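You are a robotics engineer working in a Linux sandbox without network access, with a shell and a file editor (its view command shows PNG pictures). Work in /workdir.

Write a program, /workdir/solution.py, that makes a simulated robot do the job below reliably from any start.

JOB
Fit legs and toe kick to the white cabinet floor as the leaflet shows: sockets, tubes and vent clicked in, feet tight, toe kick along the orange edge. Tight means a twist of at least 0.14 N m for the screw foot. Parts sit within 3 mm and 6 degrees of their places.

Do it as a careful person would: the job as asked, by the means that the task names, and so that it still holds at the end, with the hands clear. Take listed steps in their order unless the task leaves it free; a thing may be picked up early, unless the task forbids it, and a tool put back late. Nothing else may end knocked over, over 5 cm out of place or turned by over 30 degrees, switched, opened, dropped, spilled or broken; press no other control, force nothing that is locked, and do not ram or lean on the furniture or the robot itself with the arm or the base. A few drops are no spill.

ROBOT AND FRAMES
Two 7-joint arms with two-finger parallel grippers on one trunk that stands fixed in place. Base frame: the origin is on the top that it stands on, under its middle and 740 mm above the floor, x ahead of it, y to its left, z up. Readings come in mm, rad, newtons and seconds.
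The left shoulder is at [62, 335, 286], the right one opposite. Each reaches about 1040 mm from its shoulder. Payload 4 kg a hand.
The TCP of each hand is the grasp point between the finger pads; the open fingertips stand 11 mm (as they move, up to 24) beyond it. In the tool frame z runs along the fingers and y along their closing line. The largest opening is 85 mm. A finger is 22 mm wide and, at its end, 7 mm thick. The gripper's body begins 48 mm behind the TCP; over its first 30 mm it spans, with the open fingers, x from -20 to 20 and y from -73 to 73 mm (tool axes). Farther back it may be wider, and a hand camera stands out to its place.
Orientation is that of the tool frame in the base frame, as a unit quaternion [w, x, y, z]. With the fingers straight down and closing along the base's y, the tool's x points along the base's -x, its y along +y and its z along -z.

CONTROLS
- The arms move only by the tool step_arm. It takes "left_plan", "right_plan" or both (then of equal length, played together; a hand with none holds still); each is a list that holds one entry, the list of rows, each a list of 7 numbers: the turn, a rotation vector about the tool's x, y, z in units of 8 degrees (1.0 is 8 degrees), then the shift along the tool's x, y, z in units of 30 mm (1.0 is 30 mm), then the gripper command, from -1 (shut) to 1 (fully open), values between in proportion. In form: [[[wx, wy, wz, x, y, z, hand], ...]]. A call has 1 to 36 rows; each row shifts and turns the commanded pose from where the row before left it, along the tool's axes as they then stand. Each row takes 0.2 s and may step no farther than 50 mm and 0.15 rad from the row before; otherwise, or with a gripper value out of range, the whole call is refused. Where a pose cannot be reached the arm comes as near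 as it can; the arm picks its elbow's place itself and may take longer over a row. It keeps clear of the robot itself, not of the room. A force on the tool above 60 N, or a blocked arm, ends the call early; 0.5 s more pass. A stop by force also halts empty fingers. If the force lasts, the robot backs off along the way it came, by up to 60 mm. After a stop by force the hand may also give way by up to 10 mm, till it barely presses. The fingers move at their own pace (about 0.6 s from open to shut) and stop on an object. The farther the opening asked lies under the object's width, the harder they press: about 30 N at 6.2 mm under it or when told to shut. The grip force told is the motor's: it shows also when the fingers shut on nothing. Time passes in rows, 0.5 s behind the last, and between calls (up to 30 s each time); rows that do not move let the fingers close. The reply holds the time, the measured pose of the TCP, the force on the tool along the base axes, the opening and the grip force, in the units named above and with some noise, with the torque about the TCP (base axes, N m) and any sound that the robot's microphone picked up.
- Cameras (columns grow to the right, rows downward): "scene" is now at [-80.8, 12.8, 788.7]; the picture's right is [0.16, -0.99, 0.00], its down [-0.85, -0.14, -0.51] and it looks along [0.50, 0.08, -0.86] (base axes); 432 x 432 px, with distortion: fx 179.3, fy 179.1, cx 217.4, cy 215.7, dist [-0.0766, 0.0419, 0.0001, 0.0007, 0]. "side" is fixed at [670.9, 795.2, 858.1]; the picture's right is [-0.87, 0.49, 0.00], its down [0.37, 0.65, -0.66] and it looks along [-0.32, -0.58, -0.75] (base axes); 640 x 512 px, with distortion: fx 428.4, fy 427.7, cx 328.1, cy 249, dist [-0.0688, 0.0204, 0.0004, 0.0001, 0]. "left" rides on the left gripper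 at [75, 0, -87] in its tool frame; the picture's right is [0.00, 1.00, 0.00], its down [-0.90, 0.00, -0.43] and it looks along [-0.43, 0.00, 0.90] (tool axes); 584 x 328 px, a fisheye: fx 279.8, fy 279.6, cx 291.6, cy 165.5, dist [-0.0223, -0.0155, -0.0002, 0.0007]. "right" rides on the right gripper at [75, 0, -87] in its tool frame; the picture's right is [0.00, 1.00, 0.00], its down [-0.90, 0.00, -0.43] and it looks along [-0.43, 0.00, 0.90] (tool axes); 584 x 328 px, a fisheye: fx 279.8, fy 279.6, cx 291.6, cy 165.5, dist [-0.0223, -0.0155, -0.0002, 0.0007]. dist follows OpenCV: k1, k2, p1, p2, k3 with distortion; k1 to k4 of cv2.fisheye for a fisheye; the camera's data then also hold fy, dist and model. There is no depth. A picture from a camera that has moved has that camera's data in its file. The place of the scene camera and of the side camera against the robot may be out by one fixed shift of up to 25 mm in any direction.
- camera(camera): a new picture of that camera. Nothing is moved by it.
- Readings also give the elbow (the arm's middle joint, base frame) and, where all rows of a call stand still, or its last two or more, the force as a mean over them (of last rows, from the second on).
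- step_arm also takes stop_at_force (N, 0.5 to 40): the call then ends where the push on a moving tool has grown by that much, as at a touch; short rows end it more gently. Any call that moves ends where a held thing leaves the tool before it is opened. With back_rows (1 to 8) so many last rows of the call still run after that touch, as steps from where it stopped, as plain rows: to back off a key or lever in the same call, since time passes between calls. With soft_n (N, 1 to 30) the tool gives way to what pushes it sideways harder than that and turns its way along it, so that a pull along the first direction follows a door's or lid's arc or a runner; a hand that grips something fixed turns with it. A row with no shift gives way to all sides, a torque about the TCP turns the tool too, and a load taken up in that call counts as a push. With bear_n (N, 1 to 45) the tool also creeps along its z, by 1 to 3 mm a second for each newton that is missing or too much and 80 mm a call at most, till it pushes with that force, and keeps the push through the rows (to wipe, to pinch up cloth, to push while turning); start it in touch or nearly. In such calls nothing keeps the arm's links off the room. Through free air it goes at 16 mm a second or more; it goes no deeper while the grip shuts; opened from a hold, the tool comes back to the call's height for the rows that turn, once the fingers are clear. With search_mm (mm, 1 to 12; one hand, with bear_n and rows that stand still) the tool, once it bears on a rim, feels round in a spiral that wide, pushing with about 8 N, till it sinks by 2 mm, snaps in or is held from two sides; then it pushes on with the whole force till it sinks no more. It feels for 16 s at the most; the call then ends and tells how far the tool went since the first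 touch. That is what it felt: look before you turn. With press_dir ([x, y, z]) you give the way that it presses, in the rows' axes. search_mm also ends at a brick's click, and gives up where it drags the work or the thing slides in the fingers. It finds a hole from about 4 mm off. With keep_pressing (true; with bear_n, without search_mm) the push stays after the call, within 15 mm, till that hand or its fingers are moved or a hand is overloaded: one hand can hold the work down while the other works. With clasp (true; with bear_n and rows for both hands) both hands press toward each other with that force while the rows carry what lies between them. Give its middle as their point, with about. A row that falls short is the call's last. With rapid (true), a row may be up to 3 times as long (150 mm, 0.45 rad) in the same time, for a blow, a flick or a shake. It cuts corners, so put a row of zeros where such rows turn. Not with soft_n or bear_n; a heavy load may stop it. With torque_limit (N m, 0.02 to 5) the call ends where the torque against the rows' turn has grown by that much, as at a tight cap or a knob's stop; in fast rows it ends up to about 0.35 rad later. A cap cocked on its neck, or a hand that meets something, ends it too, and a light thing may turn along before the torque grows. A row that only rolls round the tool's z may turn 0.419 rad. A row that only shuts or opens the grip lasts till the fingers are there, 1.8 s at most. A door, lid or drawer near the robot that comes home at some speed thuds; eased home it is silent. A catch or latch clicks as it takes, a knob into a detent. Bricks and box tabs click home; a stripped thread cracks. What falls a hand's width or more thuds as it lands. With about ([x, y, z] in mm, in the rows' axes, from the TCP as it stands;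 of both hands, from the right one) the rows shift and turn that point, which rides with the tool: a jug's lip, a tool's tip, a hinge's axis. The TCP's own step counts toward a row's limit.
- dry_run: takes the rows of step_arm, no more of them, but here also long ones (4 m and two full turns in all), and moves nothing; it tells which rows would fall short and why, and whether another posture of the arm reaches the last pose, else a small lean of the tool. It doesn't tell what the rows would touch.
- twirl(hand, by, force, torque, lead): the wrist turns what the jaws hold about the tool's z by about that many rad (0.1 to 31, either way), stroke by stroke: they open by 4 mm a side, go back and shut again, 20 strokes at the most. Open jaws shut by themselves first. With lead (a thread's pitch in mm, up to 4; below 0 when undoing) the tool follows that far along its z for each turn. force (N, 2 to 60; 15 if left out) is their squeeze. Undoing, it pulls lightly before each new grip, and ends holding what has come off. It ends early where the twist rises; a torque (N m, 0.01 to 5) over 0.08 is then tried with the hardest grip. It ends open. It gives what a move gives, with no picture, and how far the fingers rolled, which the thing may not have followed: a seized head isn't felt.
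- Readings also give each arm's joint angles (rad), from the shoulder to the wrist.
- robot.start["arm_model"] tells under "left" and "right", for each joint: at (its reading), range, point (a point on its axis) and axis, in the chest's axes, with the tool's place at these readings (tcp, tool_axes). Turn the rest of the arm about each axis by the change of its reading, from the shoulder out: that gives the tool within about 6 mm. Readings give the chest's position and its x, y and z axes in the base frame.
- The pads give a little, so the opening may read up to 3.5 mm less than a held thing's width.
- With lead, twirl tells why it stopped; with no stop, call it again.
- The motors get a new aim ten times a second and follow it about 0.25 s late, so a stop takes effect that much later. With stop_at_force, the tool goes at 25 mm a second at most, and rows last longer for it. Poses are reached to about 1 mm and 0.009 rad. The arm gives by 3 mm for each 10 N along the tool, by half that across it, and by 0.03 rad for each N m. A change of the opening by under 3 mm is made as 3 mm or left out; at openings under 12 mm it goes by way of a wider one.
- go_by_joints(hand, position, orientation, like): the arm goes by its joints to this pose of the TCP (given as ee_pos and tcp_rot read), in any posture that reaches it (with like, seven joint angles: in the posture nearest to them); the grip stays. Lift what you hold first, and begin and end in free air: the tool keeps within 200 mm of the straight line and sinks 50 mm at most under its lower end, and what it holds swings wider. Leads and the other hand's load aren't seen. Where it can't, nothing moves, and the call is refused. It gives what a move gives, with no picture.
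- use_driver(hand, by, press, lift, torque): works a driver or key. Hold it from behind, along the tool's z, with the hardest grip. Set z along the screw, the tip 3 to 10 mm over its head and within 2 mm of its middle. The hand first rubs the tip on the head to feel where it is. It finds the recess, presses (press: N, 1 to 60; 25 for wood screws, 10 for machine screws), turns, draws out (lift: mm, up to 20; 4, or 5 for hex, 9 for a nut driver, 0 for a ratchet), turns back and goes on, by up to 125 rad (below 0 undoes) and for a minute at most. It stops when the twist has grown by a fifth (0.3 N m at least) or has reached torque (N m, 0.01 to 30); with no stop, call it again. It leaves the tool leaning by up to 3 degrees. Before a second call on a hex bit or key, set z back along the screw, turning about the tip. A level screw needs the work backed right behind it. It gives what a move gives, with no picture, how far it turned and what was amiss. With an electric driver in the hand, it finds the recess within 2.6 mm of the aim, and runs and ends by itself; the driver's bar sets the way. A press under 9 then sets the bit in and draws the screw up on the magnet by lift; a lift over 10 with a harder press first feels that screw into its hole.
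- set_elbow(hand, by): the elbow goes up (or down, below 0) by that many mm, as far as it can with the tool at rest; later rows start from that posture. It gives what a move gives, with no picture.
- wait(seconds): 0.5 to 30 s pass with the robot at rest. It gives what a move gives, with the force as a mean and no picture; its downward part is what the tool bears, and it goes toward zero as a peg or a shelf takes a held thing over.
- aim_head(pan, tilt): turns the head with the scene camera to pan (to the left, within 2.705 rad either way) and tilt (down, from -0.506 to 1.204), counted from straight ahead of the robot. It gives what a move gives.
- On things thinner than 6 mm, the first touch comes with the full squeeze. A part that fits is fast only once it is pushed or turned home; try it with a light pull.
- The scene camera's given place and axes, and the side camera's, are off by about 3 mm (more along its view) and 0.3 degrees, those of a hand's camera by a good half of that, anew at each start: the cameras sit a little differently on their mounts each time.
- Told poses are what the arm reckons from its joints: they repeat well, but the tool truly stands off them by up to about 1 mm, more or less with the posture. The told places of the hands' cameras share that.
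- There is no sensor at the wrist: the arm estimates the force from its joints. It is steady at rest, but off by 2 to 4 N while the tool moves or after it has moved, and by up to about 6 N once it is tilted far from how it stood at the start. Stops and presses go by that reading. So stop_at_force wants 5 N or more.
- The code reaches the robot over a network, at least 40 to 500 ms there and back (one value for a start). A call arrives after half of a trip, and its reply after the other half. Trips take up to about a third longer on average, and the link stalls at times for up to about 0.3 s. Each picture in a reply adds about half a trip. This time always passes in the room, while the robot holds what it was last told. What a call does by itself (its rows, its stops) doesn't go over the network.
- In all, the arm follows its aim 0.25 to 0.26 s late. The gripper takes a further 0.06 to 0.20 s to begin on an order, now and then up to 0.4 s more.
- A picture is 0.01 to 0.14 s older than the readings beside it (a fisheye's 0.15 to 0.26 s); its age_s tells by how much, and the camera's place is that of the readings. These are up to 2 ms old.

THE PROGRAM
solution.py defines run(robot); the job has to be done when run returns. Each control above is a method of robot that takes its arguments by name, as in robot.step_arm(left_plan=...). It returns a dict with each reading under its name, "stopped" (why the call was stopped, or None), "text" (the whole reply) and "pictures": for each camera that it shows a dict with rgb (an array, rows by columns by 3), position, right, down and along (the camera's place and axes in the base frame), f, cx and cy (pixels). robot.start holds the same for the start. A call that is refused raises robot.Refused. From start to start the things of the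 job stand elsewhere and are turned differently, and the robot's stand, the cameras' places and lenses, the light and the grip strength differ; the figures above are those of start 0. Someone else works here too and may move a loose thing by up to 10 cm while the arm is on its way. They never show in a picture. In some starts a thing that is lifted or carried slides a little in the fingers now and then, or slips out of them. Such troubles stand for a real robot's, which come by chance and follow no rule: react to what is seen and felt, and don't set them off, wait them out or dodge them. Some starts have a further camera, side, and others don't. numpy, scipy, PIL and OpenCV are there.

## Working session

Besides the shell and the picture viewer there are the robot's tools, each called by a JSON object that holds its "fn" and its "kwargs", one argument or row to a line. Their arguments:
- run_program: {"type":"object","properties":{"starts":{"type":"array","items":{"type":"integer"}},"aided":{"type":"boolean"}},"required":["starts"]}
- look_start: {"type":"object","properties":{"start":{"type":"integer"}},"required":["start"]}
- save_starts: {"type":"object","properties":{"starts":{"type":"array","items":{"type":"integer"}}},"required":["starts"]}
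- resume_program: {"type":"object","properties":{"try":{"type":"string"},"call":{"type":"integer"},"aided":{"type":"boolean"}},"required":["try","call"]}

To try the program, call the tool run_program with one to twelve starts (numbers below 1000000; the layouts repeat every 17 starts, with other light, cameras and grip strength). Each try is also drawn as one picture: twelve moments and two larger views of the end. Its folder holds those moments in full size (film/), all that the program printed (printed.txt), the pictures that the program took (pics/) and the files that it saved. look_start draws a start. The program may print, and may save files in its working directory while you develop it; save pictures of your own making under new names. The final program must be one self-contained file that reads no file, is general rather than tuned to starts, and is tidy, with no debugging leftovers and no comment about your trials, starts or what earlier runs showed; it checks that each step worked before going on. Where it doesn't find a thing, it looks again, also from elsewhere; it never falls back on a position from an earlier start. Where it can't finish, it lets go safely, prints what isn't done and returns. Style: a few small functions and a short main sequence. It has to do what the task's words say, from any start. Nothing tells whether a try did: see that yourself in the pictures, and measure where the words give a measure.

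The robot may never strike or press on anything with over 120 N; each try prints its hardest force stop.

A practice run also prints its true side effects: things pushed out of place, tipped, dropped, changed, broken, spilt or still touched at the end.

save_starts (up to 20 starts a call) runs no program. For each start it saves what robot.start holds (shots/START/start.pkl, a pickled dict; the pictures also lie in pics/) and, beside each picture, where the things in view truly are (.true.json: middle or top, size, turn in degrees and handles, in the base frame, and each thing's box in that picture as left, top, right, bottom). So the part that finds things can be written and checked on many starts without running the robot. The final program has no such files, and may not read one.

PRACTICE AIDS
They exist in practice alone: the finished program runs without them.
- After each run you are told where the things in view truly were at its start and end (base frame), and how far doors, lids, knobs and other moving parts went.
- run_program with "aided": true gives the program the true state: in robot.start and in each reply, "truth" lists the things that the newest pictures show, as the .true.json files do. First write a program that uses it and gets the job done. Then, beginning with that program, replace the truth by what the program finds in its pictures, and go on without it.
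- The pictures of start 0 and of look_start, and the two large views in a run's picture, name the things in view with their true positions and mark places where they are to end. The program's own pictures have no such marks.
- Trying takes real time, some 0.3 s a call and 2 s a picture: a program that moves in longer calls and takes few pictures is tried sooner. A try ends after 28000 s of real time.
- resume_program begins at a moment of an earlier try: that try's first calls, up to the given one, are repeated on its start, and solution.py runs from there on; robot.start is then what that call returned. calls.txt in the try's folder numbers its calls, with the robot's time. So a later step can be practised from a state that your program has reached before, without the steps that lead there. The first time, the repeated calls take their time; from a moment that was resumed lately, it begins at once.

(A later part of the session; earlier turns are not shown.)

{"fn": "run_program", "kwargs": {
  "starts": [114,115,116,117,118,119,125,129,142,146],
  "aided": true
}}

```text
start 114: the program ran to its end; ended at 1507 s after 454 calls; force stops 0; side effects: none; picture: runs/034_start114/film.png
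truly, at the start (base frame, mm): cabinet floor middle [237.0, 15.0, 9.0], turned -96.0 degrees; toe kick clip middle [442.0, 293.0, 14.0], turned -88.0 degrees; toe kick clip middle [347.0, 312.0, 14.0], turned -7.0 degrees; toe kick board middle [515.0, -270.0, 50.0], turned -90.0 degrees; leg socket middle [253.0, 384.0, 19.0], turned -165.0 degrees; leg tube middle [663.0, -240.0, 15.0], turned -137.0 degrees; screw foot middle [193.0, -238.0, 22.0], turned -173.0 degrees; leg socket middle [215.0, 266.0, 19.0], turned 153.0 degrees; leg tube middle [604.0, -127.0, 15.0], turned -65.0 degrees; screw foot middle [432.0, -485.0, 22.0], turned -178.0 degrees; leg socket middle [368.0, 454.0, 19.0], turned 101.0 degrees; leg tube middle [449.0, -148.0, 15.0], turned 140.0 degrees; screw foot middle [433.0, -247.0, 22.0], turned -90.0 degrees; leg socket middle [464.0, 369.0, 19.0], turned -7.0 degrees; leg tube middle [390.0, -396.0, 15.0], turned -103.0 degrees; screw foot middle [278.0, -324.0, 22.0], turned 82.0 degrees
truly, at the end (base frame, mm): cabinet floor middle [233.0, 15.0, 9.0], turned -96.0 degrees; toe kick clip middle [152.0, -103.0, 32.0], turned -96.0 degrees; toe kick clip middle [178.0, 146.0, 32.0], turned -96.0 degrees; toe kick board middle [136.0, 25.0, 66.0], turned 84.0 degrees; leg socket middle [161.0, -103.0, 26.0], turned 174.0 degrees; leg tube middle [161.0, -103.0, 62.0], turned 85.0 degrees; screw foot middle [188.0, 145.0, 93.0], turned -133.0 degrees; leg socket middle [189.0, 145.0, 26.0], turned 174.0 degrees; leg tube middle [306.0, 132.0, 62.0], turned -81.0 degrees; screw foot middle [278.0, -116.0, 93.0], turned -122.0 degrees; leg socket middle [306.0, 132.0, 26.0], turned 84.0 degrees; leg tube middle [278.0, -116.0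, 62.0], turned 69.0 degrees; screw foot middle [305.0, 133.0, 93.0], turned -3.0 degrees; leg socket middle [278.0, -116.0, 26.0], turned -96.0 degrees; leg tube middle [188.0, 145.0, 62.0], turned -66.0 degrees; screw foot middle [161.0, -103.0, 93.0], turned 92.0 degrees

start 115: the program ran to its end; ended at 1584 s after 514 calls; force stops 0; side effects: none; picture: runs/034_start115/film.png
truly, at the start (base frame, mm): cabinet floor middle [274.0, 170.0, 9.0], turned -90.0 degrees; toe kick clip middle [414.0, 416.0, 14.0], turned -97.0 degrees; toe kick clip middle [470.0, 553.0, 14.0], turned -88.0 degrees; toe kick board middle [465.0, -120.0, 50.0], turned -90.0 degrees; leg socket middle [118.0, 437.0, 19.0], turned 156.0 degrees; leg tube middle [435.0, 142.0, 15.0], turned -9.0 degrees; screw foot middle [80.0, 208.0, 22.0], turned -82.0 degrees; leg socket middle [145.0, 550.0, 19.0], turned 48.0 degrees; leg tube middle [120.0, 23.0, 15.0], turned -71.0 degrees; screw foot middle [250.0, -292.0, 22.0], turned -114.0 degrees; leg socket middle [224.0, 519.0, 19.0], turned 89.0 degrees; leg tube middle [208.0, -72.0, 15.0], turned 29.0 degrees; screw foot middle [416.0, -305.0, 22.0], turned 3.0 degrees; leg socket middle [295.0, 399.0, 19.0], turned -61.0 degrees; leg tube middle [-3.0, -128.0, 15.0], turned -166.0 degrees; screw foot middle [383.0, -163.0, 22.0], turned -90.0 degrees
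truly, at the end (base frame, mm): cabinet floor middle [267.0, 169.0, 9.0], turned -93.0 degrees; toe kick clip middle [193.0, 48.0, 32.0], turned -93.0 degrees; toe kick clip middle [204.0, 298.0, 32.0], turned -93.0 degrees; toe kick board middle [169.0, 174.0, 66.0], turned 87.0 degrees; leg socket middle [214.0, 297.0, 26.0], turned 87.0 degrees; leg tube middle [203.0, 47.0, 62.0], turned -108.0 degrees; screw foot middle [332.0, 291.0, 93.0], turned -129.0 degrees; leg socket middle [203.0, 47.0, 26.0], turned -3.0 degrees; leg tube middle [214.0, 297.0, 62.0], turned -78.0 degrees; screw foot middle [321.0, 42.0, 93.0], turned -128.0 degrees; leg socket middle [321.0, 42.0, 26.0], turned 87.0 degrees; leg tube middle [321.0, 42.0, 62.0], turned -123.0 degrees; screw foot middle [214.0, 296.0, 93.0], turned 78.0 degrees; leg socket middle [332.0, 291.0, 26.0], turned -93.0 degrees; leg tube middle [332.0, 291.0, 62.0], turned -107.0 degrees; screw foot middle [203.0, 47.0, 93.0], turned -46.0 degrees

start 116: the program ran to its end; ended at 1402 s after 485 calls; force stops 0; side effects: none; picture: runs/034_start116/film.png
truly, at the start (base frame, mm): cabinet floor middle [324.0, 120.0, 9.0], turned -90.0 degrees; toe kick clip middle [428.0, 369.0, 14.0], turned 2.0 degrees; toe kick clip middle [376.0, 532.0, 14.0], turned 43.0 degrees; toe kick board middle [515.0, -170.0, 50.0], turned -90.0 degrees; leg socket middle [157.0, 122.0, 19.0], turned -73.0 degrees; leg tube middle [160.0, -248.0, 15.0], turned 144.0 degrees; screw foot middle [288.0, -202.0, 22.0], turned -96.0 degrees; leg socket middle [283.0, 373.0, 19.0], turned 106.0 degrees; leg tube middle [170.0, -64.0, 15.0], turned 61.0 degrees; screw foot middle [356.0, -279.0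, 22.0], turned 21.0 degrees; leg socket middle [165.0, 350.0, 19.0], turned -17.0 degrees; leg tube middle [101.0, -164.0, 15.0], turned 11.0 degrees; screw foot middle [433.0, -147.0, 22.0], turned -90.0 degrees; leg socket middle [58.0, 165.0, 19.0], turned -95.0 degrees; leg tube middle [342.0, -390.0, 15.0], turned 102.0 degrees; screw foot middle [574.0, -166.0, 22.0], turned -134.0 degrees
truly, at the end (base frame, mm): cabinet floor middle [314.0, 129.0, 9.0], turned -96.0 degrees; toe kick clip middle [233.0, 11.0, 32.0], turned -96.0 degrees; toe kick clip middle [259.0, 261.0, 32.0], turned -96.0 degrees; toe kick board middle [218.0, 139.0, 66.0], turned -96.0 degrees; leg socket middle [243.0, 10.0, 26.0], turned -96.0 degrees; leg tube middle [244.0, 10.0, 62.0], turned 38.0 degrees; screw foot middle [359.0, -2.0, 93.0], turned -55.0 degrees; leg socket middle [387.0, 247.0, 26.0], turned 84.0 degrees; leg tube middle [387.0, 247.0, 62.0], turned -112.0 degrees; screw foot middle [244.0, 9.0, 93.0], turned 90.0 degrees; leg socket middle [361.0, -2.0, 26.0], turned -6.0 degrees; leg tube middle [360.0, -2.0, 62.0], turned -125.0 degrees; screw foot middle [387.0, 247.0, 93.0], turned -64.0 degrees; leg socket middle [270.0, 259.0, 26.0], turned -96.0 degrees; leg tube middle [270.0, 259.0, 62.0], turned 38.0 degrees; screw foot middle [270.0, 259.0, 93.0], turned -122.0 degrees

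start 117: the program ran to its end; ended at 1727 s after 571 calls; force stops 0; side effects: none; picture: runs/034_start117/film.png
truly, at the start (base frame, mm): cabinet floor middle [253.0, -40.0, 9.0], turned -93.0 degrees; toe kick clip middle [168.0, 267.0, 14.0], turned -77.0 degrees; toe kick clip middle [383.0, 348.0, 14.0], turned -79.0 degrees; toe kick board middle [465.0, -320.0, 50.0], turned -90.0 degrees; leg socket middle [32.0, 209.0, 19.0], turned -5.0 degrees; leg tube middle [238.0, -275.0, 15.0], turned 4.0 degrees; screw foot middle [394.0, -421.0, 22.0], turned 44.0 degrees; leg socket middle [538.0, 395.0, 19.0], turned 144.0 degrees; leg tube middle [576.0, -320.0, 15.0], turned -82.0 degrees; screw foot middle [307.0, -419.0, 22.0], turned -174.0 degrees; leg socket middle [271.0, 218.0, 19.0], turned 20.0 degrees; leg tube middle [334.0, -526.0, 15.0], turned -177.0 degrees; screw foot middle [512.0, -364.0, 22.0], turned 95.0 degrees; leg socket middle [375.0, 231.0, 19.0], turned -146.0 degrees; leg tube middle [220.0, -462.0, 15.0], turned -53.0 degrees; screw foot middle [200.0, -348.0, 22.0], turned 17.0 degrees
truly, at the end (base frame, mm): cabinet floor middle [252.0, -40.0, 9.0], turned -93.0 degrees; toe kick clip middle [188.0, 88.0, 32.0], turned -92.0 degrees; toe kick clip middle [177.0, -161.0, 32.0], turned -93.0 degrees; toe kick board middle [154.0, -36.0, 66.0], turned -93.0 degrees; leg socket middle [305.0, -168.0, 26.0], turned -3.0 degrees; leg tube middle [318.0, 81.0, 62.0], turned -32.0 degrees; screw foot middle [200.0, 88.0, 93.0], turned 133.0 degrees; leg socket middle [200.0, 88.0, 26.0], turned 87.0 degrees; leg tube middle [200.0, 88.0, 62.0], turned -3.0 degrees; screw foot middle [305.0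, -167.0, 93.0], turned -85.0 degrees; leg socket middle [187.0, -162.0, 26.0], turned -3.0 degrees; leg tube middle [187.0, -162.0, 62.0], turned 102.0 degrees; screw foot middle [318.0, 81.0, 93.0], turned -150.0 degrees; leg socket middle [318.0, 81.0, 26.0], turned 177.0 degrees; leg tube middle [305.0, -168.0, 62.0], turned -63.0 degrees; screw foot middle [187.0, -162.0, 93.0], turned -12.0 degrees

start 118: the program ran to its end; ended at 1472 s after 494 calls; force stops 0; side effects: none; picture: runs/034_start118/film.png
truly, at the start (base frame, mm): cabinet floor middle [293.0, -211.0, 9.0], turned -94.0 degrees; toe kick clip middle [435.0, 114.0, 14.0], turned 100.0 degrees; toe kick clip middle [531.0, 275.0, 14.0], turned 7.0 degrees; toe kick board middle [515.0, -470.0, 50.0], turned -90.0 degrees; leg socket middle [148.0, 57.0, 19.0], turned 121.0 degrees; leg tube middle [166.0, -464.0, 15.0], turned -2.0 degrees; screw foot middle [439.0, -609.0, 22.0], turned 94.0 degrees; leg socket middle [199.0, 206.0, 19.0], turned 54.0 degrees; leg tube middle [275.0, -621.0, 15.0], turned 59.0 degrees; screw foot middle [328.0, -447.0, 22.0], turned -90.0 degrees; leg socket middle [479.0, -198.0, 19.0], turned -159.0 degrees; leg tube middle [123.0, -611.0, 15.0], turned 155.0 degrees; screw foot middle [349.0, -654.0, 22.0], turned 88.0 degrees; leg socket middle [293.0, 135.0, 19.0], turned -15.0 degrees; leg tube middle [258.0, -525.0, 15.0], turned -61.0 degrees; screw foot middle [576.0, -353.0, 22.0], turned -33.0 degrees
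truly, at the end (base frame, mm): cabinet floor middle [297.0, -210.0, 9.0], turned -98.0 degrees; toe kick clip middle [213.0, -325.0, 32.0], turned -97.0 degrees; toe kick clip middle [246.0, -76.0, 32.0], turned -98.0 degrees; toe kick board middle [201.0, -198.0, 66.0], turned -98.0 degrees; leg socket middle [373.0, -94.0, 26.0], turned 172.0 degrees; leg tube middle [373.0, -94.0, 62.0], turned 127.0 degrees; screw foot middle [373.0, -94.0, 93.0], turned -122.0 degrees; leg socket middle [222.0, -326.0, 26.0], turned 82.0 degrees; leg tube middle [222.0, -326.0, 62.0], turned -83.0 degrees; screw foot middle [340.0, -341.0, 93.0], turned -80.0 degrees; leg socket middle [339.0, -342.0, 26.0], turned 172.0 degrees; leg tube middle [257.0, -78.0, 62.0], turned 127.0 degrees; screw foot middle [257.0, -78.0, 93.0], turned -142.0 degrees; leg socket middle [257.0, -78.0, 26.0], turned -8.0 degrees; leg tube middle [340.0, -341.0, 62.0], turned 38.0 degrees; screw foot middle [222.0, -326.0, 93.0], turned -92.0 degrees

start 119: the program ran to its end; ended at 1760 s after 583 calls; force stops 0; side effects: none; picture: runs/034_start119/film.png
truly, at the start (base frame, mm): cabinet floor middle [350.0, 147.0, 9.0], turned -82.0 degrees; toe kick clip middle [420.0, 456.0, 14.0], turned 112.0 degrees; toe kick clip middle [396.0, 645.0, 14.0], turned -13.0 degrees; toe kick board middle [515.0, -170.0, 50.0], turned -90.0 degrees; leg socket middle [137.0, 174.0, 19.0], turned -8.0 degrees; leg tube middle [265.0, -236.0, 15.0], turned -38.0 degrees; screw foot middle [138.0, -153.0, 22.0], turned 24.0 degrees; leg socket middle [136.0, 435.0, 19.0], turned 111.0 degrees; leg tube middle [136.0, 81.0, 15.0], turned -136.0 degrees; screw foot middle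 [211.0, -371.0, 22.0], turned -49.0 degrees; leg socket middle [162.0, 335.0, 19.0], turned 75.0 degrees; leg tube middle [244.0, -116.0, 15.0], turned 134.0 degrees; screw foot middle [369.0, -283.0, 22.0], turned -63.0 degrees; leg socket middle [257.0, 416.0, 19.0], turned 129.0 degrees; leg tube middle [311.0, -140.0, 15.0], turned 79.0 degrees; screw foot middle [364.0, -384.0, 22.0], turned -57.0 degrees
truly, at the end (base frame, mm): cabinet floor middle [350.0, 148.0, 9.0], turned -84.0 degrees; toe kick clip middle [269.0, 265.0, 32.0], turned -84.0 degrees; toe kick clip middle [296.0, 16.0, 32.0], turned -84.0 degrees; toe kick board middle [254.0, 137.0, 66.0], turned -84.0 degrees; leg socket middle [306.0, 17.0, 26.0], turned -84.0 degrees; leg tube middle [395.0, 279.0, 62.0], turned -113.0 degrees; screw foot middle [395.0, 279.0, 93.0], turned 153.0 degrees; leg socket middle [423.0, 31.0, 26.0], turned -84.0 degrees; leg tube middle [278.0, 265.0, 62.0], turned -54.0 degrees; screw foot middle [278.0, 265.0, 93.0], turned -53.0 degrees; leg socket middle [278.0, 266.0, 26.0], turned 96.0 degrees; leg tube middle [306.0, 17.0, 62.0], turned -129.0 degrees; screw foot middle [423.0, 31.0, 93.0], turned -54.0 degrees; leg socket middle [395.0, 279.0, 26.0], turned 96.0 degrees; leg tube middle [423.0, 31.0, 62.0], turned 126.0 degrees; screw foot middle [307.0, 17.0, 93.0], turned 73.0 degrees

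start 125: the program ran to its end; ended at 2187 s after 710 calls; force stops 0; side effects: none; picture: runs/034_start125/film.png
truly, at the start (base frame, mm): cabinet floor middle [324.0, 20.0, 9.0], turned -90.0 degrees; toe kick clip middle [457.0, 307.0, 14.0], turned -90.0 degrees; toe kick clip middle [441.0, 491.0, 14.0], turned 177.0 degrees; toe kick board middle [476.0, -267.0, 44.0], turned -89.0 degrees; leg socket middle [246.0, 355.0, 19.0], turned -169.0 degrees; leg tube middle [135.0, -80.0, 15.0], turned -179.0 degrees; screw foot middle [304.0, -323.0, 22.0], turned 50.0 degrees; leg socket middle [174.0, 442.0, 19.0], turned -110.0 degrees; leg tube middle [428.0, -491.0, 15.0], turned 160.0 degrees; screw foot middle [569.0, -224.0, 22.0], turned -62.0 degrees; leg socket middle [277.0, 270.0, 19.0], turned 94.0 degrees; leg tube middle [127.0, -228.0, 15.0], turned -168.0 degrees; screw foot middle [672.0, -208.0, 22.0], turned -70.0 degrees; leg socket middle [323.0, 364.0, 19.0], turned -86.0 degrees; leg tube middle [58.0, -408.0, 15.0], turned 6.0 degrees; screw foot middle [376.0, -406.0, 22.0], turned -15.0 degrees
truly, at the end (base frame, mm): cabinet floor middle [324.0, 21.0, 9.0], turned -94.0 degrees; toe kick clip middle [264.0, 150.0, 32.0], turned -94.0 degrees; toe kick clip middle [249.0, -100.0, 32.0], turned -94.0 degrees; toe kick board middle [228.0, 25.0, 66.0], turned -93.0 degrees; leg socket middle [376.0, -108.0, 26.0], turned 176.0 degrees; leg tube middle [376.0, -108.0, 62.0], turned 86.0 degrees; screw foot middle [273.0, 149.0, 93.0], turned 45.0 degrees; leg socket middle [258.0, -100.0, 26.0], turned -94.0 degrees; leg tube middle [391.0, 142.0, 62.0], turned -124.0 degrees; screw foot middle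 [375.0, -107.0, 93.0], turned -20.0 degrees; leg socket middle [274.0, 149.0, 26.0], turned 86.0 degrees; leg tube middle [259.0, -101.0, 62.0], turned 12.0 degrees; screw foot middle [391.0, 142.0, 93.0], turned -66.0 degrees; leg socket middle [391.0, 142.0, 26.0], turned -94.0 degrees; leg tube middle [273.0, 149.0, 62.0], turned -123.0 degrees; screw foot middle [260.0, -101.0, 93.0], turned 72.0 degrees

start 129: the program ran to its end; ended at 1590 s after 537 calls; force stops 0; side effects: none; picture: runs/034_start129/film.png
truly, at the start (base frame, mm): cabinet floor middle [315.0, 148.0, 9.0], turned -88.0 degrees; toe kick clip middle [412.0, 442.0, 14.0], turned 21.0 degrees; toe kick clip middle [590.0, 514.0, 14.0], turned -124.0 degrees; toe kick board middle [478.0, -193.0, 44.0], turned -87.0 degrees; leg socket middle [152.0, 394.0, 19.0], turned -86.0 degrees; leg tube middle [319.0, -302.0, 15.0], turned 158.0 degrees; screw foot middle [280.0, -420.0, 22.0], turned -9.0 degrees; leg socket middle [97.0, 212.0, 19.0], turned -139.0 degrees; leg tube middle [159.0, -222.0, 15.0], turned 120.0 degrees; screw foot middle [179.0, -124.0, 22.0], turned 61.0 degrees; leg socket middle [281.0, 386.0, 19.0], turned 24.0 degrees; leg tube middle [593.0, -182.0, 15.0], turned -60.0 degrees; screw foot middle [402.0, -288.0, 22.0], turned -161.0 degrees; leg socket middle [225.0, 467.0, 19.0], turned 104.0 degrees; leg tube middle [269.0, -146.0, 15.0], turned -131.0 degrees; screw foot middle [566.0, -97.0, 22.0], turned -83.0 degrees
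truly, at the end (base frame, mm): cabinet floor middle [314.0, 147.0, 9.0], turned -90.0 degrees; toe kick clip middle [245.0, 21.0, 32.0], turned -90.0 degrees; toe kick clip middle [247.0, 271.0, 32.0], turned -90.0 degrees; toe kick board middle [217.0, 148.0, 66.0], turned 90.0 degrees; leg socket middle [257.0, 272.0, 26.0], turned -90.0 degrees; leg tube middle [257.0, 272.0, 62.0], turned 42.0 degrees; screw foot middle [375.0, 272.0, 93.0], turned 128.0 degrees; leg socket middle [255.0, 22.0, 26.0], turned 180.0 degrees; leg tube middle [375.0, 272.0, 62.0], turned -106.0 degrees; screw foot middle [254.0, 23.0, 93.0], turned 92.0 degrees; leg socket middle [375.0, 272.0, 26.0], turned 0.0 degrees; leg tube middle [373.0, 22.0, 62.0], turned 150.0 degrees; screw foot middle [257.0, 271.0, 93.0], turned -161.0 degrees; leg socket middle [373.0, 22.0, 26.0], turned 0.0 degrees; leg tube middle [255.0, 22.0, 62.0], turned 75.0 degrees; screw foot middle [373.0, 22.0, 93.0], turned -33.0 degrees

start 142: the program ran to its end; ended at 2057 s after 704 calls; force stops 0; side effects: none; picture: runs/034_start142/film.png
truly, at the start (base frame, mm): cabinet floor middle [324.0, 20.0, 9.0], turned -90.0 degrees; toe kick clip middle [457.0, 307.0, 14.0], turned -90.0 degrees; toe kick clip middle [441.0, 491.0, 14.0], turned 177.0 degrees; toe kick board middle [476.0, -267.0, 44.0], turned -89.0 degrees; leg socket middle [246.0, 355.0, 19.0], turned -169.0 degrees; leg tube middle [135.0, -80.0, 15.0], turned -179.0 degrees; screw foot middle [304.0, -323.0, 22.0], turned 50.0 degrees; leg socket middle [174.0, 442.0, 19.0], turned -110.0 degrees; leg tube middle [427.0, -492.0, 15.0], turned 160.0 degrees; screw foot middle [569.0, -224.0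, 22.0], turned -63.0 degrees; leg socket middle [277.0, 270.0, 19.0], turned 94.0 degrees; leg tube middle [127.0, -228.0, 15.0], turned -168.0 degrees; screw foot middle [672.0, -209.0, 22.0], turned -70.0 degrees; leg socket middle [323.0, 364.0, 19.0], turned -86.0 degrees; leg tube middle [58.0, -408.0, 15.0], turned 6.0 degrees; screw foot middle [376.0, -406.0, 22.0], turned -15.0 degrees
truly, at the end (base frame, mm): cabinet floor middle [323.0, 21.0, 9.0], turned -92.0 degrees; toe kick clip middle [258.0, 147.0, 32.0], turned -92.0 degrees; toe kick clip middle [250.0, -103.0, 32.0], turned -92.0 degrees; toe kick board middle [225.0, 25.0, 66.0], turned -92.0 degrees; leg socket middle [379.0, -106.0, 26.0], turned -92.0 degrees; leg tube middle [379.0, -105.0, 62.0], turned 89.0 degrees; screw foot middle [268.0, 148.0, 94.0], turned 19.0 degrees; leg socket middle [261.0, -102.0, 26.0], turned -92.0 degrees; leg tube middle [268.0, 148.0, 63.0], turned -32.0 degrees; screw foot middle [379.0, -105.0, 93.0], turned -48.0 degrees; leg socket middle [268.0, 148.0, 26.0], turned 88.0 degrees; leg tube middle [386.0, 144.0, 62.0], turned 59.0 degrees; screw foot middle [386.0, 144.0, 93.0], turned 5.0 degrees; leg socket middle [386.0, 144.0, 26.0], turned -92.0 degrees; leg tube middle [261.0, -102.0, 62.0], turned 87.0 degrees; screw foot middle [261.0, -101.0, 93.0], turned -8.0 degrees

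start 146: the program ran to its end; ended at 1638 s after 555 calls; force stops 0; side effects: none; picture: runs/034_start146/film.png
truly, at the start (base frame, mm): cabinet floor middle [315.0, 148.0, 9.0], turned -88.0 degrees; toe kick clip middle [412.0, 442.0, 14.0], turned 21.0 degrees; toe kick clip middle [590.0, 514.0, 14.0], turned -124.0 degrees; toe kick board middle [478.0, -193.0, 44.0], turned -87.0 degrees; leg socket middle [152.0, 394.0, 19.0], turned -86.0 degrees; leg tube middle [319.0, -302.0, 15.0], turned 158.0 degrees; screw foot middle [280.0, -420.0, 22.0], turned -9.0 degrees; leg socket middle [97.0, 212.0, 19.0], turned -139.0 degrees; leg tube middle [159.0, -222.0, 15.0], turned 120.0 degrees; screw foot middle [179.0, -124.0, 22.0], turned 61.0 degrees; leg socket middle [281.0, 386.0, 19.0], turned 24.0 degrees; leg tube middle [593.0, -182.0, 15.0], turned -60.0 degrees; screw foot middle [402.0, -288.0, 22.0], turned -161.0 degrees; leg socket middle [225.0, 467.0, 19.0], turned 104.0 degrees; leg tube middle [269.0, -146.0, 15.0], turned -131.0 degrees; screw foot middle [566.0, -97.0, 22.0], turned -83.0 degrees
truly, at the end (base frame, mm): cabinet floor middle [314.0, 149.0, 9.0], turned -88.0 degrees; toe kick clip middle [250.0, 21.0, 32.0], turned -88.0 degrees; toe kick clip middle [242.0, 271.0, 32.0], turned -88.0 degrees; toe kick board middle [218.0, 145.0, 66.0], turned 92.0 degrees; leg socket middle [378.0, 25.0, 26.0], turned 2.0 degrees; leg tube middle [370.0, 276.0, 62.0], turned 29.0 degrees; screw foot middle [252.0, 271.0, 93.0], turned -64.0 degrees; leg socket middle [252.0, 271.0, 26.0], turned -178.0 degrees; leg tube middle [252.0, 271.0, 62.0], turned 48.0 degrees; screw foot middle [260.0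, 22.0, 93.0], turned 67.0 degrees; leg socket middle [370.0, 276.0, 26.0], turned 2.0 degrees; leg tube middle [378.0, 25.0, 62.0], turned 151.0 degrees; screw foot middle [371.0, 276.0, 93.0], turned -21.0 degrees; leg socket middle [260.0, 22.0, 26.0], turned 92.0 degrees; leg tube middle [260.0, 22.0, 62.0], turned -102.0 degrees; screw foot middle [378.0, 25.0, 93.0], turned -33.0 degrees
```

```bash
cd /workdir && cat sm.sh && ./sm.sh 034 && cat ev.py && wc -l src/*
```

```text
#!/bin/bash
# sm.sh RUN : troubles and seatings
for d in /workdir/runs/$1*; do echo "== ${d##*/}"; awk '{ if ($1 ~ /^[0-9]+$/) n=$1 } /gap (snap|slip|screw)/{ if ($0 !~ /clicks 0/ || $3!="snap_in") {printf "%s%s ", substr($3,1,2), $4; next} } /TROUBLE|INJECT|INSPECT|BARE|Error|DRAG|measured|PRINT (Not|All)/{ s=$0; sub(/^ *(\. gap|\.|!! TROUBLE)/,"",s); if (s!=last) printf "\n%d:%s\n", n, substr(s,1,190); last=s } /sear=/{printf "[srch %d] ", n} /chamfer_ev/{printf "ev%s ", $3}' $d/log.txt | grep -v '^$'; echo; done
== 034_start114
41: it found no way there; nothing moved
[srch 75] sn(-2.0,-0.6,1.0) sn(-0.7,0.1,-0.3) sn(-0.5,0.3,0.1) sn(-0.3,0.0,-0.5) sl(0.1,0.2,0.0) sl(0.2,-0.0,0.4) sn(-0.5,-0.4,-0.3) sn(0.3,-0.3,0.4) sn(0.2,0.6,0.5) sn(0.6,-0.9,-0.7) sc(-3.4,-1.2,2.9) sc(-2.0,-0.5,3.1) sc(1.5,0.9,3.2) sc(0.8,-0.2,2.3) sl(1.7,-0.0,1.0) 
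404: measure_board gap measured (-97.0,1.3,21.7)  clip(-68.3,-124.8,32.0) y0 t0  clip(-68.4,124.5,32.0) y0 t0 board(-96.6,0.9,66.0) y0 t0 [7s]
415: measure_board gap measured (-97.6,0.1,21.7)  clip(-68.3,-124.8,32.0) y0 t0  clip(-68.4,124.5,32.0) y0 t0 board(-97.5,-0.2,66.0) y0 t0 [7s]
ev0.2 ev0.2 sn(0.2,2.2,-0.1) 
441: measure_board gap measured (-98.1,3.0,21.7)  clip(-68.2,-125.8,32.0) y0 t0  clip(-68.4,124.5,32.0) y0 t0 board(-97.8,2.8,66.0) y0 t0 [7s]
452: measure_board gap measured (-97.8,0.1,21.7)  clip(-68.2,-125.8,32.0) y0 t0  clip(-68.4,124.5,32.0) y0 t0 board(-97.5,-0.2,66.0) y0 t0 [8s]
452: PRINT All parts are fitted.

== 034_start115
sn(0.1,0.0,-0.5) sn(-0.4,0.1,-0.4) sn(-0.2,-0.1,-0.1) [srch 134] sn(-3.6,2.7,-0.0) sl(0.8,-0.6,0.3) sl(-0.0,-0.2,0.3) sn(0.4,0.1,-0.2) 
225: it found no way there; nothing moved
[srch 233] sn(0.7,1.4,0.6) sn(0.4,0.4,-0.4) 
301: choose 1.7 left tube(116.6,22.4,15.7) yaw-71.1 up0.00 T(-2.4,-0.6,0.7) y-74.0 t90 fit=DRAG[ 10. -50.] w0 toolz(-0.00,0.00,-1.00) hold(-40,0,38) [25s]
327: it found no way there; nothing moved
sn(0.8,0.8,0.0) sc(0.5,1.3,2.9) sc(0.1,-0.4,2.1) sc(-1.2,-0.6,3.3) sc(2.3,-1.1,3.2) sl(-0.2,-1.1,0.3) 
470: measure_board gap measured (-99.4,-1.3,21.7)  clip(-68.6,-124.8,32.0) y0 t0  clip(-71.6,123.4,32.0) y1 t0 board(-99.0,-2.2,66.0) y1 t0 [8s]
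481: measure_board gap measured (-97.7,0.4,21.7)  clip(-67.6,-124.7,32.0) y1 t0  clip(-69.6,124.5,32.0) y1 t0 board(-97.1,-0.1,66.0) y0 t0 [7s]
ev0.6 ev0.9 sn(0.1,1.8,-0.5) 
512: measure_board gap measured (-98.5,1.0,21.7)  clip(-67.6,-124.7,32.0) y0 t0  clip(-69.7,125.5,32.0) y0 t0 board(-98.1,-0.1,66.0) y0 t0 [6s]
512: PRINT All parts are fitted.

== 034_start116
sn(0.7,-0.2,0.1) [srch 93] sn(-2.5,4.1,0.3) sn(0.6,0.5,0.3) sn(0.4,0.6,-0.1) sl(0.2,-0.6,0.3) sl(-0.2,0.0,0.2) sn(0.8,-0.8,0.6) sn(0.1,-0.4,-0.1) sn(0.5,1.1,1.9) 
272: it found no way there; nothing moved
sn(0.0,-0.6,-0.3) sc(-0.7,0.1,2.6) sc(0.5,1.3,1.9) sc(-0.2,3.2,2.5) sc(-0.1,-0.2,4.0) sl(0.7,0.1,-0.2) 
397: measure_board gap measured (-98.5,0.5,21.7)  clip(-68.2,-125.8,32.0) y0 t0  clip(-68.5,125.5,32.0) y0 t0 board(-96.5,-0.1,66.0) y0 t0 [6s]
ev-0.7 ev0.1 ev2.6 
428: it found no way there; nothing moved
ev2.3 ev0.5 ev0.7 sn(0.4,2.2,-1.1) 
472: measure_board gap measured (-99.1,1.1,21.7)  clip(-68.2,-125.8,32.0) y0 t0  clip(-68.5,125.5,32.0) y0 t0 board(-97.6,0.8,66.0) y0 t0 [6s]
483: measure_board gap measured (-98.4,0.5,21.7)  clip(-68.2,-125.8,32.0) y0 t0  clip(-68.5,125.5,32.0) y0 t0 board(-96.5,-0.1,66.0) y0 t0 [6s]
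483: PRINT All parts are fitted.

== 034_start117
sn(-0.1,-0.2,0.2) sn(-0.0,-0.3,-0.1) sn(0.6,-0.3,-0.3) sn(-0.4,0.1,-0.1) sl(0.4,0.2,1.1) sl(0.2,0.6,0.1) 
201: it found no way there; nothing moved
sn(0.1,0.1,0.9) sn(0.5,-0.7,0.5) 
244: the tube has slipped out
261: ranked gap INSPECT 0.74(571,-319,15,u0.00) -0.49(543,-310,37,u-1.00) tube(571.6,-319.8,15.7) yaw-77.2 up0.00 T(-0.4,0.2,-0.3) y-168.0 t89 
[srch 280] sn(2.6,-0.2,-1.3) sn(-0.2,0.3,-1.0) sc(-0.7,-0.4,2.2) sc(0.2,0.6,3.3) sc(-1.7,0.1,2.0) 
424: the foot has slipped out
445: ranked gap INSPECT 0.59(453,-31,21,u-1.00) 0.03(470,-41,25,u0.00) foot(453.6,-31.8,21.7) yaw180.0 up-1.00 T(-0.4,0.2,-0.3) y-124.0 t180 
sc(2.0,0.4,3.6) sl(0.3,-0.3,0.6) 
542: measure_board gap measured (-98.8,0.4,21.7)  clip(-70.6,124.5,32.0) y0 t0  clip(-68.6,-124.8,32.0) y0 t0 board(-98.2,0.9,66.0) y0 t0 [6s]
ev0.5 ev0.5 sn(0.4,-2.0,-2.3) 
569: measure_board gap measured (-98.7,-0.4,21.7)  clip(-70.6,124.5,32.0) y1 t0  clip(-68.6,-124.8,32.0) y0 t0 board(-98.1,-1.1,66.0) y0 t0 [7s]
569: PRINT All parts are fitted.

== 034_start118
sn(0.4,-0.0,-0.4) [srch 91] sn(-0.0,-0.3,-0.2) [srch 112] sn(0.7,-3.3,0.2) 
129: the fingers did not get hold of the socket
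149: ranked gap INSPECT 0.68(227,274,18,u1.00) 0.30(227,274,18,u-1.00) socket(227.0,274.6,18.5) yaw0.0 up1.00 T(0.0,-0.4,-0.5) y60.0 t0 
sn(-0.1,-0.5,0.0) sl(0.1,0.6,0.3) sl(-0.9,-0.6,0.3) sn(0.4,-0.2,-0.4) sn(0.4,-0.1,-0.3) sn(0.7,-0.1,-0.2) sn(-0.1,-0.7,-0.3) sc(-0.7,-0.7,1.5) sc(-1.2,-0.5,2.7) sc(-1.3,0.2,3.2) sc(-0.1,1.1,4.4) sl(0.4,-0.2,-2.0) 
441: measure_board gap measured (-99.1,0.9,21.7)  clip(-68.2,-125.7,32.0) y1 t0  clip(-70.1,125.5,32.0) y0 t0 board(-98.0,0.4,66.0) y1 t0 [5s]
452: measure_board gap measured (-98.7,0.5,21.7)  clip(-68.2,-125.7,32.0) y1 t0  clip(-70.1,125.5,32.0) y0 t0 board(-98.0,0.4,66.0) y1 t0 [5s]
ev0.4 ev0.4 sn(0.3,-3.4,-0.7) 
481: measure_board gap measured (-98.7,-1.8,21.7)  clip(-68.0,-126.7,32.0) y2 t0  clip(-70.0,124.5,32.0) y1 t0 board(-97.6,-2.6,66.0) y0 t0 [6s]
492: measure_board gap measured (-97.7,-0.3,21.7)  clip(-67.2,-125.6,32.0) y1 t0  clip(-69.2,125.6,32.0) y0 t0 board(-96.7,-1.5,66.0) y0 t0 [7s]
492: PRINT All parts are fitted.

== 034_start119
sn(0.3,-0.1,-0.5) sn(-0.4,-0.3,0.4) sn(-0.1,0.1,-0.4) 
128: it found no way there; nothing moved
sn(0.5,0.5,-0.4) sl(0.5,-0.7,0.2) sl(0.3,0.0,0.6) sn(-0.1,0.7,-0.8) sn(0.7,1.9,0.2) sn(-0.1,0.9,-1.1) sn(-0.7,-0.3,-1.2) sc(-2.5,1.0,4.0) sc(-0.7,1.2,2.1) sc(0.8,-0.8,3.9) sc(-1.3,1.0,2.2) sl(-0.3,1.1,0.6) 
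463: measure_board gap measured (-99.8,1.9,21.7)  clip(-70.3,125.0,32.0) y0 t0  clip(-69.5,-125.4,32.0) y0 t0 board(-98.4,1.3,66.0) y0 t0 [6s]
474: measure_board gap measured (-98.3,0.3,21.7)  clip(-69.3,124.9,32.0) y0 t0  clip(-68.6,-126.5,32.0) y0 t0 board(-96.6,-0.9,66.0) y0 t0 [6s]
ev-0.2 ev-1.0 ev0.8 ev-1.1 ev-1.7 ev1.1 ev0.3 ev0.6 ev0.2 ev0.5 sn(0.2,1.1,-0.7) 
581: measure_board gap measured (-98.3,0.5,21.7)  clip(-68.3,124.8,32.0) y0 t0  clip(-67.5,-125.6,32.0) y0 t0 board(-96.6,-0.9,66.0) y0 t0 [6s]
581: PRINT All parts are fitted.

== 034_start125
sn(0.0,-0.3,-0.1) sn(-0.0,-0.3,-0.6) sn(0.3,0.2,-0.8) 
133: the socket has slipped out
143: ranked gap INSPECT 0.59(265,-105,35,u1.00) 0.32(268,-105,27,u1.00) socket(265.2,-105.1,35.0) yaw2.1 up1.00 T(0.2,-0.1,-2.0) y-104.0 t0 
sn(-0.2,0.5,-2.0) sl(-0.5,-0.6,-0.0) sl(-0.3,-0.1,0.3) 
236: it found no way there; nothing moved
sn(0.4,-0.6,-0.1) sn(0.7,0.3,1.0) sn(0.8,-0.3,-0.6) sn(0.5,0.4,-0.2) sc(-0.8,-0.9,1.6) sc(-1.5,0.8,1.2) sc(-3.0,1.2,0.7) 
484: the foot has slipped out
503: ranked gap INSPECT 0.67(303,-324,21,u1.00) -0.09(294,-339,18,u0.45) foot(303.4,-324.3,21.7) yaw0.0 up1.00 T(-0.6,-0.3,-0.3) y46.0 t0 
sc(2.2,0.5,2.2) sl(0.1,0.7,-0.5) 
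550: measure_board gap measured (-98.8,2.4,21.7)  clip(-70.8,124.4,32.0) y1 t0  clip(-68.4,-126.1,32.0) y1 t0 board(-97.3,0.2,66.0) y1 t0 [6s]
561: measure_board gap measured (-97.4,0.6,21.7)  clip(-69.8,123.4,32.0) y1 t0  clip(-66.4,-125.9,32.0) y1 t0 board(-96.1,-1.7,66.0) y1 t0 [7s]
561: choose 6.9 left vent(479.9,155.1,9.5) yaw2.4 up0.00 fit=DRAG[-10.  40.] w0 toolz(-0.09,-0.33,-0.94) hold(-32,8,21) [8s]
ev-0.4 ev0.0 ev0.0 
603: the arm stopped on its way: stopped (left hand): the held thing left the tool; the commanded pose is now the measured one
603: PRINT Trying again: the arm stopped on its way: stopped (left hand): the held thing left the tool; the commanded pose is now the measured one.
621: ranked gap INSPECT 0.75(239,269,9,u0.00) 0.42(216,294,60,u0.00) vent(239.4,269.7,9.5) yaw-115.9 up0.00 
625: measure_board gap measured (-97.6,0.2,21.7)  clip(-69.8,123.4,32.0) y1 t0  clip(-66.4,-125.9,32.0) y1 t0 board(-96.1,-1.7,66.0) y1 t0 [12s]
ev-0.3 ev-0.9 ev-0.4 ev0.9 ev0.9 ev2.2 ev1.7 sn(0.6,0.1,-2.4) 
708: measure_board gap measured (-98.0,-0.3,21.7)  clip(-68.9,124.5,32.0) y0 t0  clip(-66.4,-125.9,32.0) y0 t0 board(-96.0,-2.7,66.0) y1 t0 [7s]
708: PRINT All parts are fitted.

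== 034_start129
sn(0.2,-0.3,0.2) sn(-0.1,0.2,-0.3) sn(-0.2,-0.1,-0.2) [srch 135] sn(1.0,-1.1,0.1) sl(-0.3,-0.2,-0.1) sl(-0.1,-0.3,0.3) sn(0.2,0.2,-0.9) sn(0.7,1.2,1.2) 
283: ranked gap INSPECT 0.76(394,-364,21,u1.00) 0.09(390,-372,22,u0.83) foot(394.7,-364.2,21.7) yaw0.0 up1.00 T(0.7,-0.2,-0.3) y-162.0 t0 
sn(-0.2,-1.2,-0.4) sn(0.0,-1.1,-0.5) sc(-0.6,0.3,2.5) sc(0.1,0.7,2.9) sc(0.1,-0.6,3.8) sc(-0.5,1.2,2.6) sl(-0.4,0.1,0.2) 
467: measure_board gap measured (-98.5,0.2,21.7)  clip(-70.0,-125.0,32.0) y0 t0  clip(-68.0,125.0,32.0) y0 t0 board(-98.0,1.0,66.0) y0 t0 [6s]
ev0.9 
482: it found no way there; nothing moved
ev1.9 ev0.5 ev0.8 sn(0.2,3.9,-1.0) 
524: measure_board gap measured (-97.5,3.0,21.7)  clip(-70.0,-125.0,32.0) y0 t0  clip(-68.0,125.0,32.0) y-1 t0 board(-97.0,3.0,66.0) y0 t0 [7s]
535: measure_board gap measured (-96.8,0.3,21.7)  clip(-69.0,-126.0,32.0) y0 t0  clip(-67.0,124.0,32.0) y0 t0 board(-97.0,1.0,66.0) y0 t0 [7s]
535: PRINT All parts are fitted.

== 034_start142
sn(-0.3,-0.7,-0.2) sn(-0.3,0.1,-0.2) 
109: the fingers did not get hold of the socket
134: ranked gap INSPECT 0.61(250,419,18,u1.00) 0.27(249,419,18,u-1.00) socket(250.1,419.7,18.5) yaw0.0 up1.00 T(0.1,-0.3,-0.5) y-172.0 t0 
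147: the arm stopped on its way: stopped (right hand): the held thing left the tool; the commanded pose is now the measured one
147: PRINT Trying again: the arm stopped on its way: stopped (right hand): the held thing left the tool; the commanded pose is now the measured one.
165: ranked gap INSPECT 0.56(318,303,18,u1.00) 0.27(318,303,18,u-1.00) socket(318.6,303.2,18.5) yaw0.0 up1.00 T(-0.4,-0.8,-0.5) y-136.0 t0 
sn(0.5,-0.4,0.1) sn(-0.4,-0.2,-0.2) sl(0.7,0.2,1.5) sl(0.7,-0.2,0.3) 
323: it found no way there; nothing moved
sn(0.2,-0.5,0.2) sn(0.2,-0.5,-0.7) 
391: the tube has slipped out
408: ranked gap INSPECT 0.77(430,-490,15,u0.00) -0.44(437,-517,37,u1.00) tube(430.1,-490.5,15.7) yaw161.9 up0.00 T(0.1,-0.5,-0.3) y71.0 t89 
sn(0.1,-0.0,0.5) sn(0.3,0.8,-1.9) sc(0.3,-0.9,3.8) sc(-2.6,-0.3,3.1) sc(-0.9,2.0,2.4) sc(0.3,-0.1,4.6) sl(-0.2,0.6,0.5) 
612: measure_board gap measured (-99.3,1.3,21.7)  clip(-69.4,124.7,32.0) y0 t0  clip(-69.7,-125.5,32.0) y0 t0 board(-99.1,1.5,66.0) y0 t0 [6s]
623: measure_board gap measured (-97.5,0.1,21.7)  clip(-68.4,124.7,32.0) y0 t0  clip(-68.6,-126.5,32.0) y0 t0 board(-97.1,0.6,66.0) y0 t0 [6s]
ev-0.7 ev-0.3 ev0.8 ev1.4 ev2.5 
682: it found no way there; nothing moved
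ev2.6 sn(0.1,1.5,-0.2) 
702: measure_board gap measured (-98.3,0.5,21.7)  clip(-69.4,123.7,32.0) y0 t0  clip(-68.6,-126.5,32.0) y0 t0 board(-98.1,0.6,66.0) y0 t0 [6s]
702: PRINT All parts are fitted.

== 034_start146
66: the fingers did not get hold of the socket
86: ranked gap INSPECT 0.59(293,444,17,u1.00) 0.24(293,444,18,u-1.00) socket(293.7,444.8,17.3) yaw12.2 up1.00 T(0.7,-0.2,-1.7) y12.0 t0 
sn(-0.2,-0.8,-1.3) sn(0.1,0.2,-0.0) sn(0.4,-0.0,-0.0) sn(-0.6,0.2,0.2) sl(-0.0,0.0,-0.1) sl(-0.3,0.3,0.2) sn(0.3,0.0,-0.7) sn(-0.1,-0.1,-0.1) sn(-0.1,-0.8,-0.3) sn(0.2,0.2,-0.3) sc(-1.6,0.6,3.5) sc(1.2,-0.4,2.5) sc(0.7,2.2,2.4) sc(-1.0,-2.0,2.4) sl(0.2,0.4,0.4) 
486: measure_board gap measured (-99.5,0.9,21.7)  clip(-70.4,-125.6,32.0) y0 t0  clip(-69.7,124.5,32.0) y0 t0 board(-98.0,0.4,66.0) y0 t0 [7s]
497: measure_board gap measured (-97.8,0.2,21.7)  clip(-69.4,-125.7,32.0) y0 t0  clip(-67.7,125.4,32.0) y0 t0 board(-97.0,0.4,66.0) y0 t0 [7s]
ev0.3 
512: it found no way there; nothing moved
ev1.3 ev0.5 ev1.2 sn(0.2,1.0,-1.9) 
553: measure_board gap measured (-97.6,-0.6,21.7)  clip(-68.4,-125.7,32.0) y0 t0  clip(-67.7,124.4,32.0) y0 t0 board(-96.1,-0.6,66.0) y0 t0 [6s]
553: PRINT All parts are fitted.

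import numpy as np,sys
def ev(name,panel,socks,clips,board):
    S=np.array(socks,float).reshape(-1,2); c=(S.sum(0)+np.array(panel[:2]))/(len(S)+1); a=np.radians(panel[2]+90)
    if np.cos(a)<0: a+=np.pi
    R=lambda a:np.array([[np.cos(a),-np.sin(a)],[np.sin(a),np.cos(a)]])
    loc=(S-c)@R(a); nom=np.sign(loc)*[59,125]
    a+=np.arctan2((nom[:,0]*loc[:,1]-nom[:,1]*loc[:,0]).sum(),(nom*loc).sum())
    f=lambda p:np.round((np.array(p,float).reshape(-1,2)-c)@R(a),1)
    b=f(board)[0]
    print(name,'yaw %.1f'%np.degrees(a),'sock err %.1f'%abs(f(S)-nom).max(),'clips',f(clips).tolist(),'board',b,'off %.1f'%np.hypot(b[0]+98,b[1]))
if __name__=='__main__':
    ev(102,(357,139,-77),(327,4,442,30,273,248,388,274),(318,2,263,245),(262,120))
    ev(103,(266,167,-95),(315,37,198,47,219,296,336,287),(210,297,188,47),(171,176))
    ev(104,(332,-9,-89),(394,-133,276,-136,389,117,271,114),(259,114,264,-136),(233,-12))
    ev(105,(340,-185,-91),(398,-311,283,-59,401,-61,280,-309),(269,-311,273,-60),(243,-185))
    ev(106,(274,171,-90),(333,46,215,46,334,296,217,296),(205,296,205,47),(176,170))
    ev(107,(323,21,-90),(266,-104,382,146,383,-104,264,145),(253,145,254,-105),(225,21))
    ev(109,(339,111,-92),(284,238,278,-12,403,235,396,-15),(268,-12,274,238),(242,113))
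    ev(110,(329,-79,-91),(269,-203,391,45,273,46,388,-205),(257,-204,262,46),(231,-79))
    ev(111,(332,155,-87),(268,277,386,283,280,27,398,33),(268,27,256,276),(233,150))
    ev(112,(314,149,-89),(257,23,254,273,372,275,375,25),(245,23,242,273),(214,149))
    ev(113,(316,117,-96),(272,248,362,-13,389,235,245,-1),(235,0,263,249),(221,128))
   185 src/a_geom.py
   126 src/b_parts.py
   263 src/c_arm.py
   330 src/d_vision.py
   159 src/e_find.py
    91 src/f_plan.py
   267 src/g_place.py
   483 src/h_job.py
    24 src/x_drop.py
    35 src/x_exp.py
    34 src/x_full.py
    79 src/x_log.py
    35 src/x_plain.py
    32 src/x_survey.py
  2143 total
```

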